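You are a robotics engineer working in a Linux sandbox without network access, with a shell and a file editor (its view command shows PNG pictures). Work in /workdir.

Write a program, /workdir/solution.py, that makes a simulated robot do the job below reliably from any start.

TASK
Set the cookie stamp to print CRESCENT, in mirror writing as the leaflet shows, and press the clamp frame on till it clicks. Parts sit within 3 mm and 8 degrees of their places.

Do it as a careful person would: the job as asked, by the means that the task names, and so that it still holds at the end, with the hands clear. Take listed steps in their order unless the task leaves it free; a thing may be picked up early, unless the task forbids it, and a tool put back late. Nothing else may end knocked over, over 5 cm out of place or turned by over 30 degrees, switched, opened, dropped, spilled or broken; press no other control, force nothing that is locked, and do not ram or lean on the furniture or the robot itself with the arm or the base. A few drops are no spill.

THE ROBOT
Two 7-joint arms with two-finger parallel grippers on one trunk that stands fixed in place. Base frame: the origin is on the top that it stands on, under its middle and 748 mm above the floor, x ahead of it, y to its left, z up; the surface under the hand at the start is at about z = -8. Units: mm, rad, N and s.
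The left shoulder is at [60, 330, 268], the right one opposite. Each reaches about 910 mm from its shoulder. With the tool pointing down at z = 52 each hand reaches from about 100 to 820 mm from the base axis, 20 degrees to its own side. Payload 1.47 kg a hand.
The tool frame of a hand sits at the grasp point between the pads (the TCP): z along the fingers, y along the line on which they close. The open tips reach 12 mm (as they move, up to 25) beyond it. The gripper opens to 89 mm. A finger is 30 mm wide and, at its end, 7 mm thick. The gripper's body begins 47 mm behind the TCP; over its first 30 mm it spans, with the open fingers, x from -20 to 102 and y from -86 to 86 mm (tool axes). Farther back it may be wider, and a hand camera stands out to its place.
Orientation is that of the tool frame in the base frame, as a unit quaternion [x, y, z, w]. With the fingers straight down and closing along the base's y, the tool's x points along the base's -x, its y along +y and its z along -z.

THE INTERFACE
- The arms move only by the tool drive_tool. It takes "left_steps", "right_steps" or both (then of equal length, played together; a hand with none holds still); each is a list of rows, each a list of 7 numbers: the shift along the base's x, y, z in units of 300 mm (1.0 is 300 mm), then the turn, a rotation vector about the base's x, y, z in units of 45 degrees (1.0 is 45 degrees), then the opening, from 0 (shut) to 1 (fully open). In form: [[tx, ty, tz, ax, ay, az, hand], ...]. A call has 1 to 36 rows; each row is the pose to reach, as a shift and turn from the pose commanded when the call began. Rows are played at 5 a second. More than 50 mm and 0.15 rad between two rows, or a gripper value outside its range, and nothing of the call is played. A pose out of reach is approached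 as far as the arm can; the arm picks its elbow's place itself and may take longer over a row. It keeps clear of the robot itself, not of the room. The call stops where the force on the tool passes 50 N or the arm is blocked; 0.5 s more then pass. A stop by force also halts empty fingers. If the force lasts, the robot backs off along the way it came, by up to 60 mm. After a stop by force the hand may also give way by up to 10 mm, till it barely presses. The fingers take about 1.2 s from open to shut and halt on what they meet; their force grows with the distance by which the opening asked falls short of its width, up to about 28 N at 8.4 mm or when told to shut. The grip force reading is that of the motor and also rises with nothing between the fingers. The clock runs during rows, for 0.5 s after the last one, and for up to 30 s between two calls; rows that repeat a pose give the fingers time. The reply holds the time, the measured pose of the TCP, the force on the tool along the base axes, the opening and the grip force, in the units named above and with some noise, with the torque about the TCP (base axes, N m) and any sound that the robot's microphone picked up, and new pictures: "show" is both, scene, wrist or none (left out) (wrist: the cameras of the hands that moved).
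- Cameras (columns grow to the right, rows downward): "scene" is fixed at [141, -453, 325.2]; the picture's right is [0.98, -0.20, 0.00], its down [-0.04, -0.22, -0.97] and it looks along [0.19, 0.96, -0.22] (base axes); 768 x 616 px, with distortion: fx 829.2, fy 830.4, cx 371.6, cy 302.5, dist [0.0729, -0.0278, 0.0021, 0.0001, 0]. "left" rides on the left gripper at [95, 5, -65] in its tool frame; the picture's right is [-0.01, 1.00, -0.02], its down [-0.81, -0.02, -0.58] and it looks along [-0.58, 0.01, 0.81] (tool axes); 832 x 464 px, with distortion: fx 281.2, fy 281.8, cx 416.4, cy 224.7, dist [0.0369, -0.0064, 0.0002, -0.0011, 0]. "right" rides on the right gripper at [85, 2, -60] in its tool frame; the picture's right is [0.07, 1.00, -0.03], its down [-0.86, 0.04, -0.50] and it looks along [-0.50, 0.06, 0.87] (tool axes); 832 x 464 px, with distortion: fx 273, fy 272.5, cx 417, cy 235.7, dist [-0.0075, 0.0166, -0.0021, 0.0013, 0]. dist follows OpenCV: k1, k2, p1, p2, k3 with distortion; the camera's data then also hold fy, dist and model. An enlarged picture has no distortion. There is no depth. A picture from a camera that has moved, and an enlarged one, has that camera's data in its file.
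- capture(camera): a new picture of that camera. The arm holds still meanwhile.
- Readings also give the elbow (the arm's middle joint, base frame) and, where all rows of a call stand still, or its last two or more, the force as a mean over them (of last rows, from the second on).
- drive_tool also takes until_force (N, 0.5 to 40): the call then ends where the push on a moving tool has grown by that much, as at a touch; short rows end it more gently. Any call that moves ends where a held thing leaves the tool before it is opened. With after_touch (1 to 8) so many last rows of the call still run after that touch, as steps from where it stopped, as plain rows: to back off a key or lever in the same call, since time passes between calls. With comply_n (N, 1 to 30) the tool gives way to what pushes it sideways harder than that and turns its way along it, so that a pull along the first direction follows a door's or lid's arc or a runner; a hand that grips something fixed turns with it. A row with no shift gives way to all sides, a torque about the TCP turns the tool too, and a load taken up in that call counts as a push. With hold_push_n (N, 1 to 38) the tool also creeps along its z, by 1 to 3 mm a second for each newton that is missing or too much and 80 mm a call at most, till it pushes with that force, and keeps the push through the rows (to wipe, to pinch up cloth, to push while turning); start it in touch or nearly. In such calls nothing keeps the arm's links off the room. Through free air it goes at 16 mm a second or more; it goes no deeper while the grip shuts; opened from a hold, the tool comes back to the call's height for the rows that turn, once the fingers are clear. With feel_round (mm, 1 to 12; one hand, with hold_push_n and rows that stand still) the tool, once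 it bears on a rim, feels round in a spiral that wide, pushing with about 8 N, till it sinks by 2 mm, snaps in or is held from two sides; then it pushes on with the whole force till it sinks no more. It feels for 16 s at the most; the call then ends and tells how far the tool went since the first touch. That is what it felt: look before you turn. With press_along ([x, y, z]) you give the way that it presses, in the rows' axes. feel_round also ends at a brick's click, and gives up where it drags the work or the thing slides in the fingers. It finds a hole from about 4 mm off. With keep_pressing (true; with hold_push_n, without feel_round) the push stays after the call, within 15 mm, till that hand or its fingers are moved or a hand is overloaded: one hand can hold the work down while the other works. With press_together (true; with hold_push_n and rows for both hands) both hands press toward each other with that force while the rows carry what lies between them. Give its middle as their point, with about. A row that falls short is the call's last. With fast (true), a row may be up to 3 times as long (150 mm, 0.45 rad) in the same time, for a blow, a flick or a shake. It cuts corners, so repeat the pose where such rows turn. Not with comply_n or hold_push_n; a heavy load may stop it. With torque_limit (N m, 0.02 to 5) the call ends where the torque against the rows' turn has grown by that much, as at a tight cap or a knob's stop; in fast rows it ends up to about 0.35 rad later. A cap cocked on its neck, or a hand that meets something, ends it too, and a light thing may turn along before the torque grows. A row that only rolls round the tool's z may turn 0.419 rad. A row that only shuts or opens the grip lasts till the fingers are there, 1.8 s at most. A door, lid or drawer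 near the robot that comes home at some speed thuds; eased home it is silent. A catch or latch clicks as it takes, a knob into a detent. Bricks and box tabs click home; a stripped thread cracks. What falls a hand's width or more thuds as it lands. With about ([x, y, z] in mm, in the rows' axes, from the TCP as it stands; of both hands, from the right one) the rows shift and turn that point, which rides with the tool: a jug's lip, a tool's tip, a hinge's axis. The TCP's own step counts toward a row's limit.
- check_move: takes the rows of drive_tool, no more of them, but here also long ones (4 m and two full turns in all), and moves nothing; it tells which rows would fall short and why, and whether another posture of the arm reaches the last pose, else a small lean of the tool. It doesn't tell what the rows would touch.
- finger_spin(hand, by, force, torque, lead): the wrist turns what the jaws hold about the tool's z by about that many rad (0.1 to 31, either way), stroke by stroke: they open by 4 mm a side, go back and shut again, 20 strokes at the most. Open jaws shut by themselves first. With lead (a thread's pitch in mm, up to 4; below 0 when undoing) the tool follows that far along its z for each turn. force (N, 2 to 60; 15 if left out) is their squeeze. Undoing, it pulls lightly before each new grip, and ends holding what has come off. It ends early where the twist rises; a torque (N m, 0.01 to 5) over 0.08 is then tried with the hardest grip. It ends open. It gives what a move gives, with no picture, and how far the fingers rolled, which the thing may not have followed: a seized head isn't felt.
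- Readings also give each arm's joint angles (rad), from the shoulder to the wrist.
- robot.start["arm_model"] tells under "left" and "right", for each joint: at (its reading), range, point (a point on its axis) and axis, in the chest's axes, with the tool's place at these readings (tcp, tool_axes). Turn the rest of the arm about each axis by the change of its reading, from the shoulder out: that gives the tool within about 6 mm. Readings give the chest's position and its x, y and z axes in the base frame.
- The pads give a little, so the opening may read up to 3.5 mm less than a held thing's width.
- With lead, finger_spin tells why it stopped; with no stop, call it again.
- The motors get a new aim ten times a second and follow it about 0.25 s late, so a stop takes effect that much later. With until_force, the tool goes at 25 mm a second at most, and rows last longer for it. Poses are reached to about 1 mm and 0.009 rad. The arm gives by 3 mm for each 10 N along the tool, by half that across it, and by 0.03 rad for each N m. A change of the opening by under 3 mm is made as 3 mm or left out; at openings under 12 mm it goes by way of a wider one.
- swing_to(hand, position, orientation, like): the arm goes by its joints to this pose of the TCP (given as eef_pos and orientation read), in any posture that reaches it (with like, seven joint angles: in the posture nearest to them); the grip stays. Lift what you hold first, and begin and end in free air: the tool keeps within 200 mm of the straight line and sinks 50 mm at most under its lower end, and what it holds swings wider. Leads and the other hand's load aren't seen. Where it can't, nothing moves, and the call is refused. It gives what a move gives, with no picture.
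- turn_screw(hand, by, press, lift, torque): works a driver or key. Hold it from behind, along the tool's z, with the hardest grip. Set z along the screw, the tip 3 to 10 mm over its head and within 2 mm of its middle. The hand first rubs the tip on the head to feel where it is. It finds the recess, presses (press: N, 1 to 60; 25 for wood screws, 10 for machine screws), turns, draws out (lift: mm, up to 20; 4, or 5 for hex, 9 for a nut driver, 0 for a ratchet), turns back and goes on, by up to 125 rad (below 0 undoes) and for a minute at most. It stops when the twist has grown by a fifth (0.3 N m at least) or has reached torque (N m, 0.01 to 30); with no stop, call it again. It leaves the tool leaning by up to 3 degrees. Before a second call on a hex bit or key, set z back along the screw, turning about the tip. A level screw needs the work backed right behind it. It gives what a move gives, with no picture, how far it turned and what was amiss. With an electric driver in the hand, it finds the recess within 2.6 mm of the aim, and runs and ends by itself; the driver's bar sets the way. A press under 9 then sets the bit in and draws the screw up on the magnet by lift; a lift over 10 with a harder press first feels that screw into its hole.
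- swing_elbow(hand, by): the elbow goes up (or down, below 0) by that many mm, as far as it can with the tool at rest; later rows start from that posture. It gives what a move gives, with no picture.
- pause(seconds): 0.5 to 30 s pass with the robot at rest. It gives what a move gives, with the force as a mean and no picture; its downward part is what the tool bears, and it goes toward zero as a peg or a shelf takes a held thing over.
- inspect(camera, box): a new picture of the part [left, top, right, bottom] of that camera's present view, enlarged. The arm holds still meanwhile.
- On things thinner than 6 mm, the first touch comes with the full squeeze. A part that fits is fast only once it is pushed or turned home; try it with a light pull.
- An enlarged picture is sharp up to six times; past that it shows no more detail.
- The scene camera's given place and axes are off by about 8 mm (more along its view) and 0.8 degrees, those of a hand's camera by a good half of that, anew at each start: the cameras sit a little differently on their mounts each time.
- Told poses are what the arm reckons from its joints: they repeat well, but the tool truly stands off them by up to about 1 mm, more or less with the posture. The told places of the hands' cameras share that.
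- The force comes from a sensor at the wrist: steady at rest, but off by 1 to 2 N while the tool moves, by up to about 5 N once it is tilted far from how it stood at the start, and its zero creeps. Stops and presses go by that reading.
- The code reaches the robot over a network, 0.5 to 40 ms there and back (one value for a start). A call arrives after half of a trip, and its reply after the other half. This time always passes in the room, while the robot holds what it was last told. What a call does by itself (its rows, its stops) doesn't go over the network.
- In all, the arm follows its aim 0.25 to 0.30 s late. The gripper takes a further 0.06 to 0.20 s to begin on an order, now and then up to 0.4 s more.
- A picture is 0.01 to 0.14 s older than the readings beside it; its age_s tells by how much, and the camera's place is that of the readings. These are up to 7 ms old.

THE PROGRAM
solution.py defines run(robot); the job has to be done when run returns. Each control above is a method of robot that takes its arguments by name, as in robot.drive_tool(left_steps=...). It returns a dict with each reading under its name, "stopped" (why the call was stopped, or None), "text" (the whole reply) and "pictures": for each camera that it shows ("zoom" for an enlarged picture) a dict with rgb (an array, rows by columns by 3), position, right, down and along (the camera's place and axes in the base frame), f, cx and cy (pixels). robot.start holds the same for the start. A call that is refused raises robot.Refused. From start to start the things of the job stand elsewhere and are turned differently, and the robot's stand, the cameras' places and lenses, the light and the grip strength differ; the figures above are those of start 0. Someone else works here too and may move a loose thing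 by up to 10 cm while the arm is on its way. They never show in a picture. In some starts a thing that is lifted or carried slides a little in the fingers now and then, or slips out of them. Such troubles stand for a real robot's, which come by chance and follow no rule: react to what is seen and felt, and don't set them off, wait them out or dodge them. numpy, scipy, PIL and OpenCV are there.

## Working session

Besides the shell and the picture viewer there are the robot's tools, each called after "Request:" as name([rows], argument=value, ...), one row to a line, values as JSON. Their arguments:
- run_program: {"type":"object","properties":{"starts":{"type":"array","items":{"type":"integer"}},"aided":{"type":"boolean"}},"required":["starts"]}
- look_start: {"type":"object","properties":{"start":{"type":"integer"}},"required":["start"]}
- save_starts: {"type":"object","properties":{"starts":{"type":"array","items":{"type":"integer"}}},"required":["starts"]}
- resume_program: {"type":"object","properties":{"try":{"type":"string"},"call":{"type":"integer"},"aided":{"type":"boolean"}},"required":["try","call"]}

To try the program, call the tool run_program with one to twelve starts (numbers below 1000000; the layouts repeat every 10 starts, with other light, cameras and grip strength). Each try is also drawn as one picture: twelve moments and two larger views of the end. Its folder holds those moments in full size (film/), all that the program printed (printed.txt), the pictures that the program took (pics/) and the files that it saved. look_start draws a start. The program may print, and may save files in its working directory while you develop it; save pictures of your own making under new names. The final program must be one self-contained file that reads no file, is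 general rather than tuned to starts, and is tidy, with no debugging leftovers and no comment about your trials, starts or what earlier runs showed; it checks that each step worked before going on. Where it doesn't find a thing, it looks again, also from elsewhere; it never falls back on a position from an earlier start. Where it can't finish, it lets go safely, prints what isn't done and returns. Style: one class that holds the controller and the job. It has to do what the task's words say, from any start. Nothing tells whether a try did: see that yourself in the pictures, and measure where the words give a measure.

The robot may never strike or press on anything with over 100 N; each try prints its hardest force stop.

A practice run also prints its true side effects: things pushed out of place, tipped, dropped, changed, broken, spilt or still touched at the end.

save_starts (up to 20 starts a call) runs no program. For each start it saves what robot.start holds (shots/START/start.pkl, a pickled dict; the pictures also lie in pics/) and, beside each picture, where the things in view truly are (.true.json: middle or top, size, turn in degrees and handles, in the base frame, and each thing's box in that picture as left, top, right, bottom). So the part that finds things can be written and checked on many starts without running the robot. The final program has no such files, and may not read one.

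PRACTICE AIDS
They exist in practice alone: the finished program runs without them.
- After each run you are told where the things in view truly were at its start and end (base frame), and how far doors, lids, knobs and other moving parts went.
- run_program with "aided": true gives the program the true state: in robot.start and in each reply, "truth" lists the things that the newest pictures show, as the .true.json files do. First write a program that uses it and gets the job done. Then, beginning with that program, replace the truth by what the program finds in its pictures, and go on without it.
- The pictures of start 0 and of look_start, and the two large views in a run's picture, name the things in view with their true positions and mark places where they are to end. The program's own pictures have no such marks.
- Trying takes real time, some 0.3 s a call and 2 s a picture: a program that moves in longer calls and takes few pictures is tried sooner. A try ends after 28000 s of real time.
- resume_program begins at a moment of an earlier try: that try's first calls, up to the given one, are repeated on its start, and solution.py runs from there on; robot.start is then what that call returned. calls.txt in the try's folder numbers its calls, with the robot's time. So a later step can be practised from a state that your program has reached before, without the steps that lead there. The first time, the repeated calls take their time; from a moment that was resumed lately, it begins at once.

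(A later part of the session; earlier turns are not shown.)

View /workdir/v/s508.png

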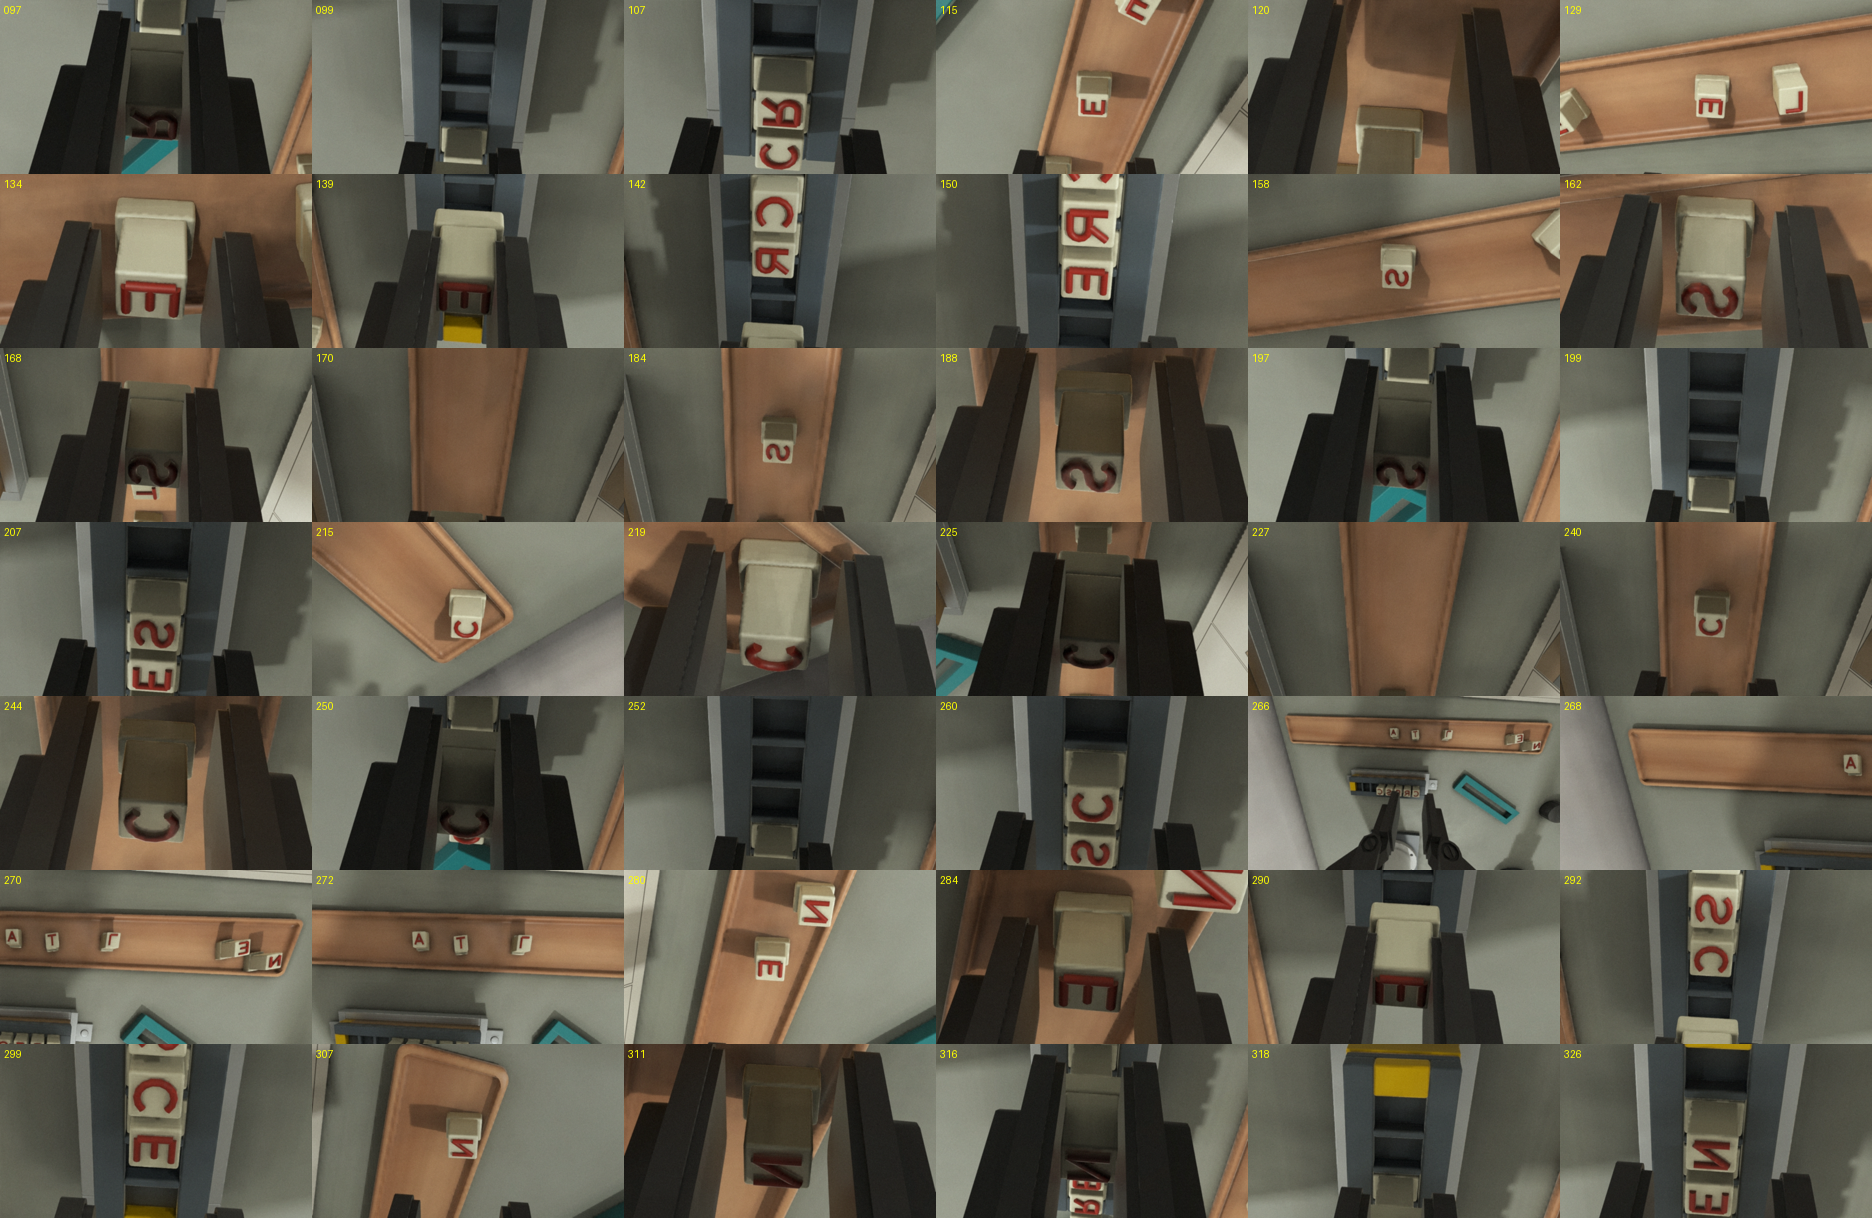

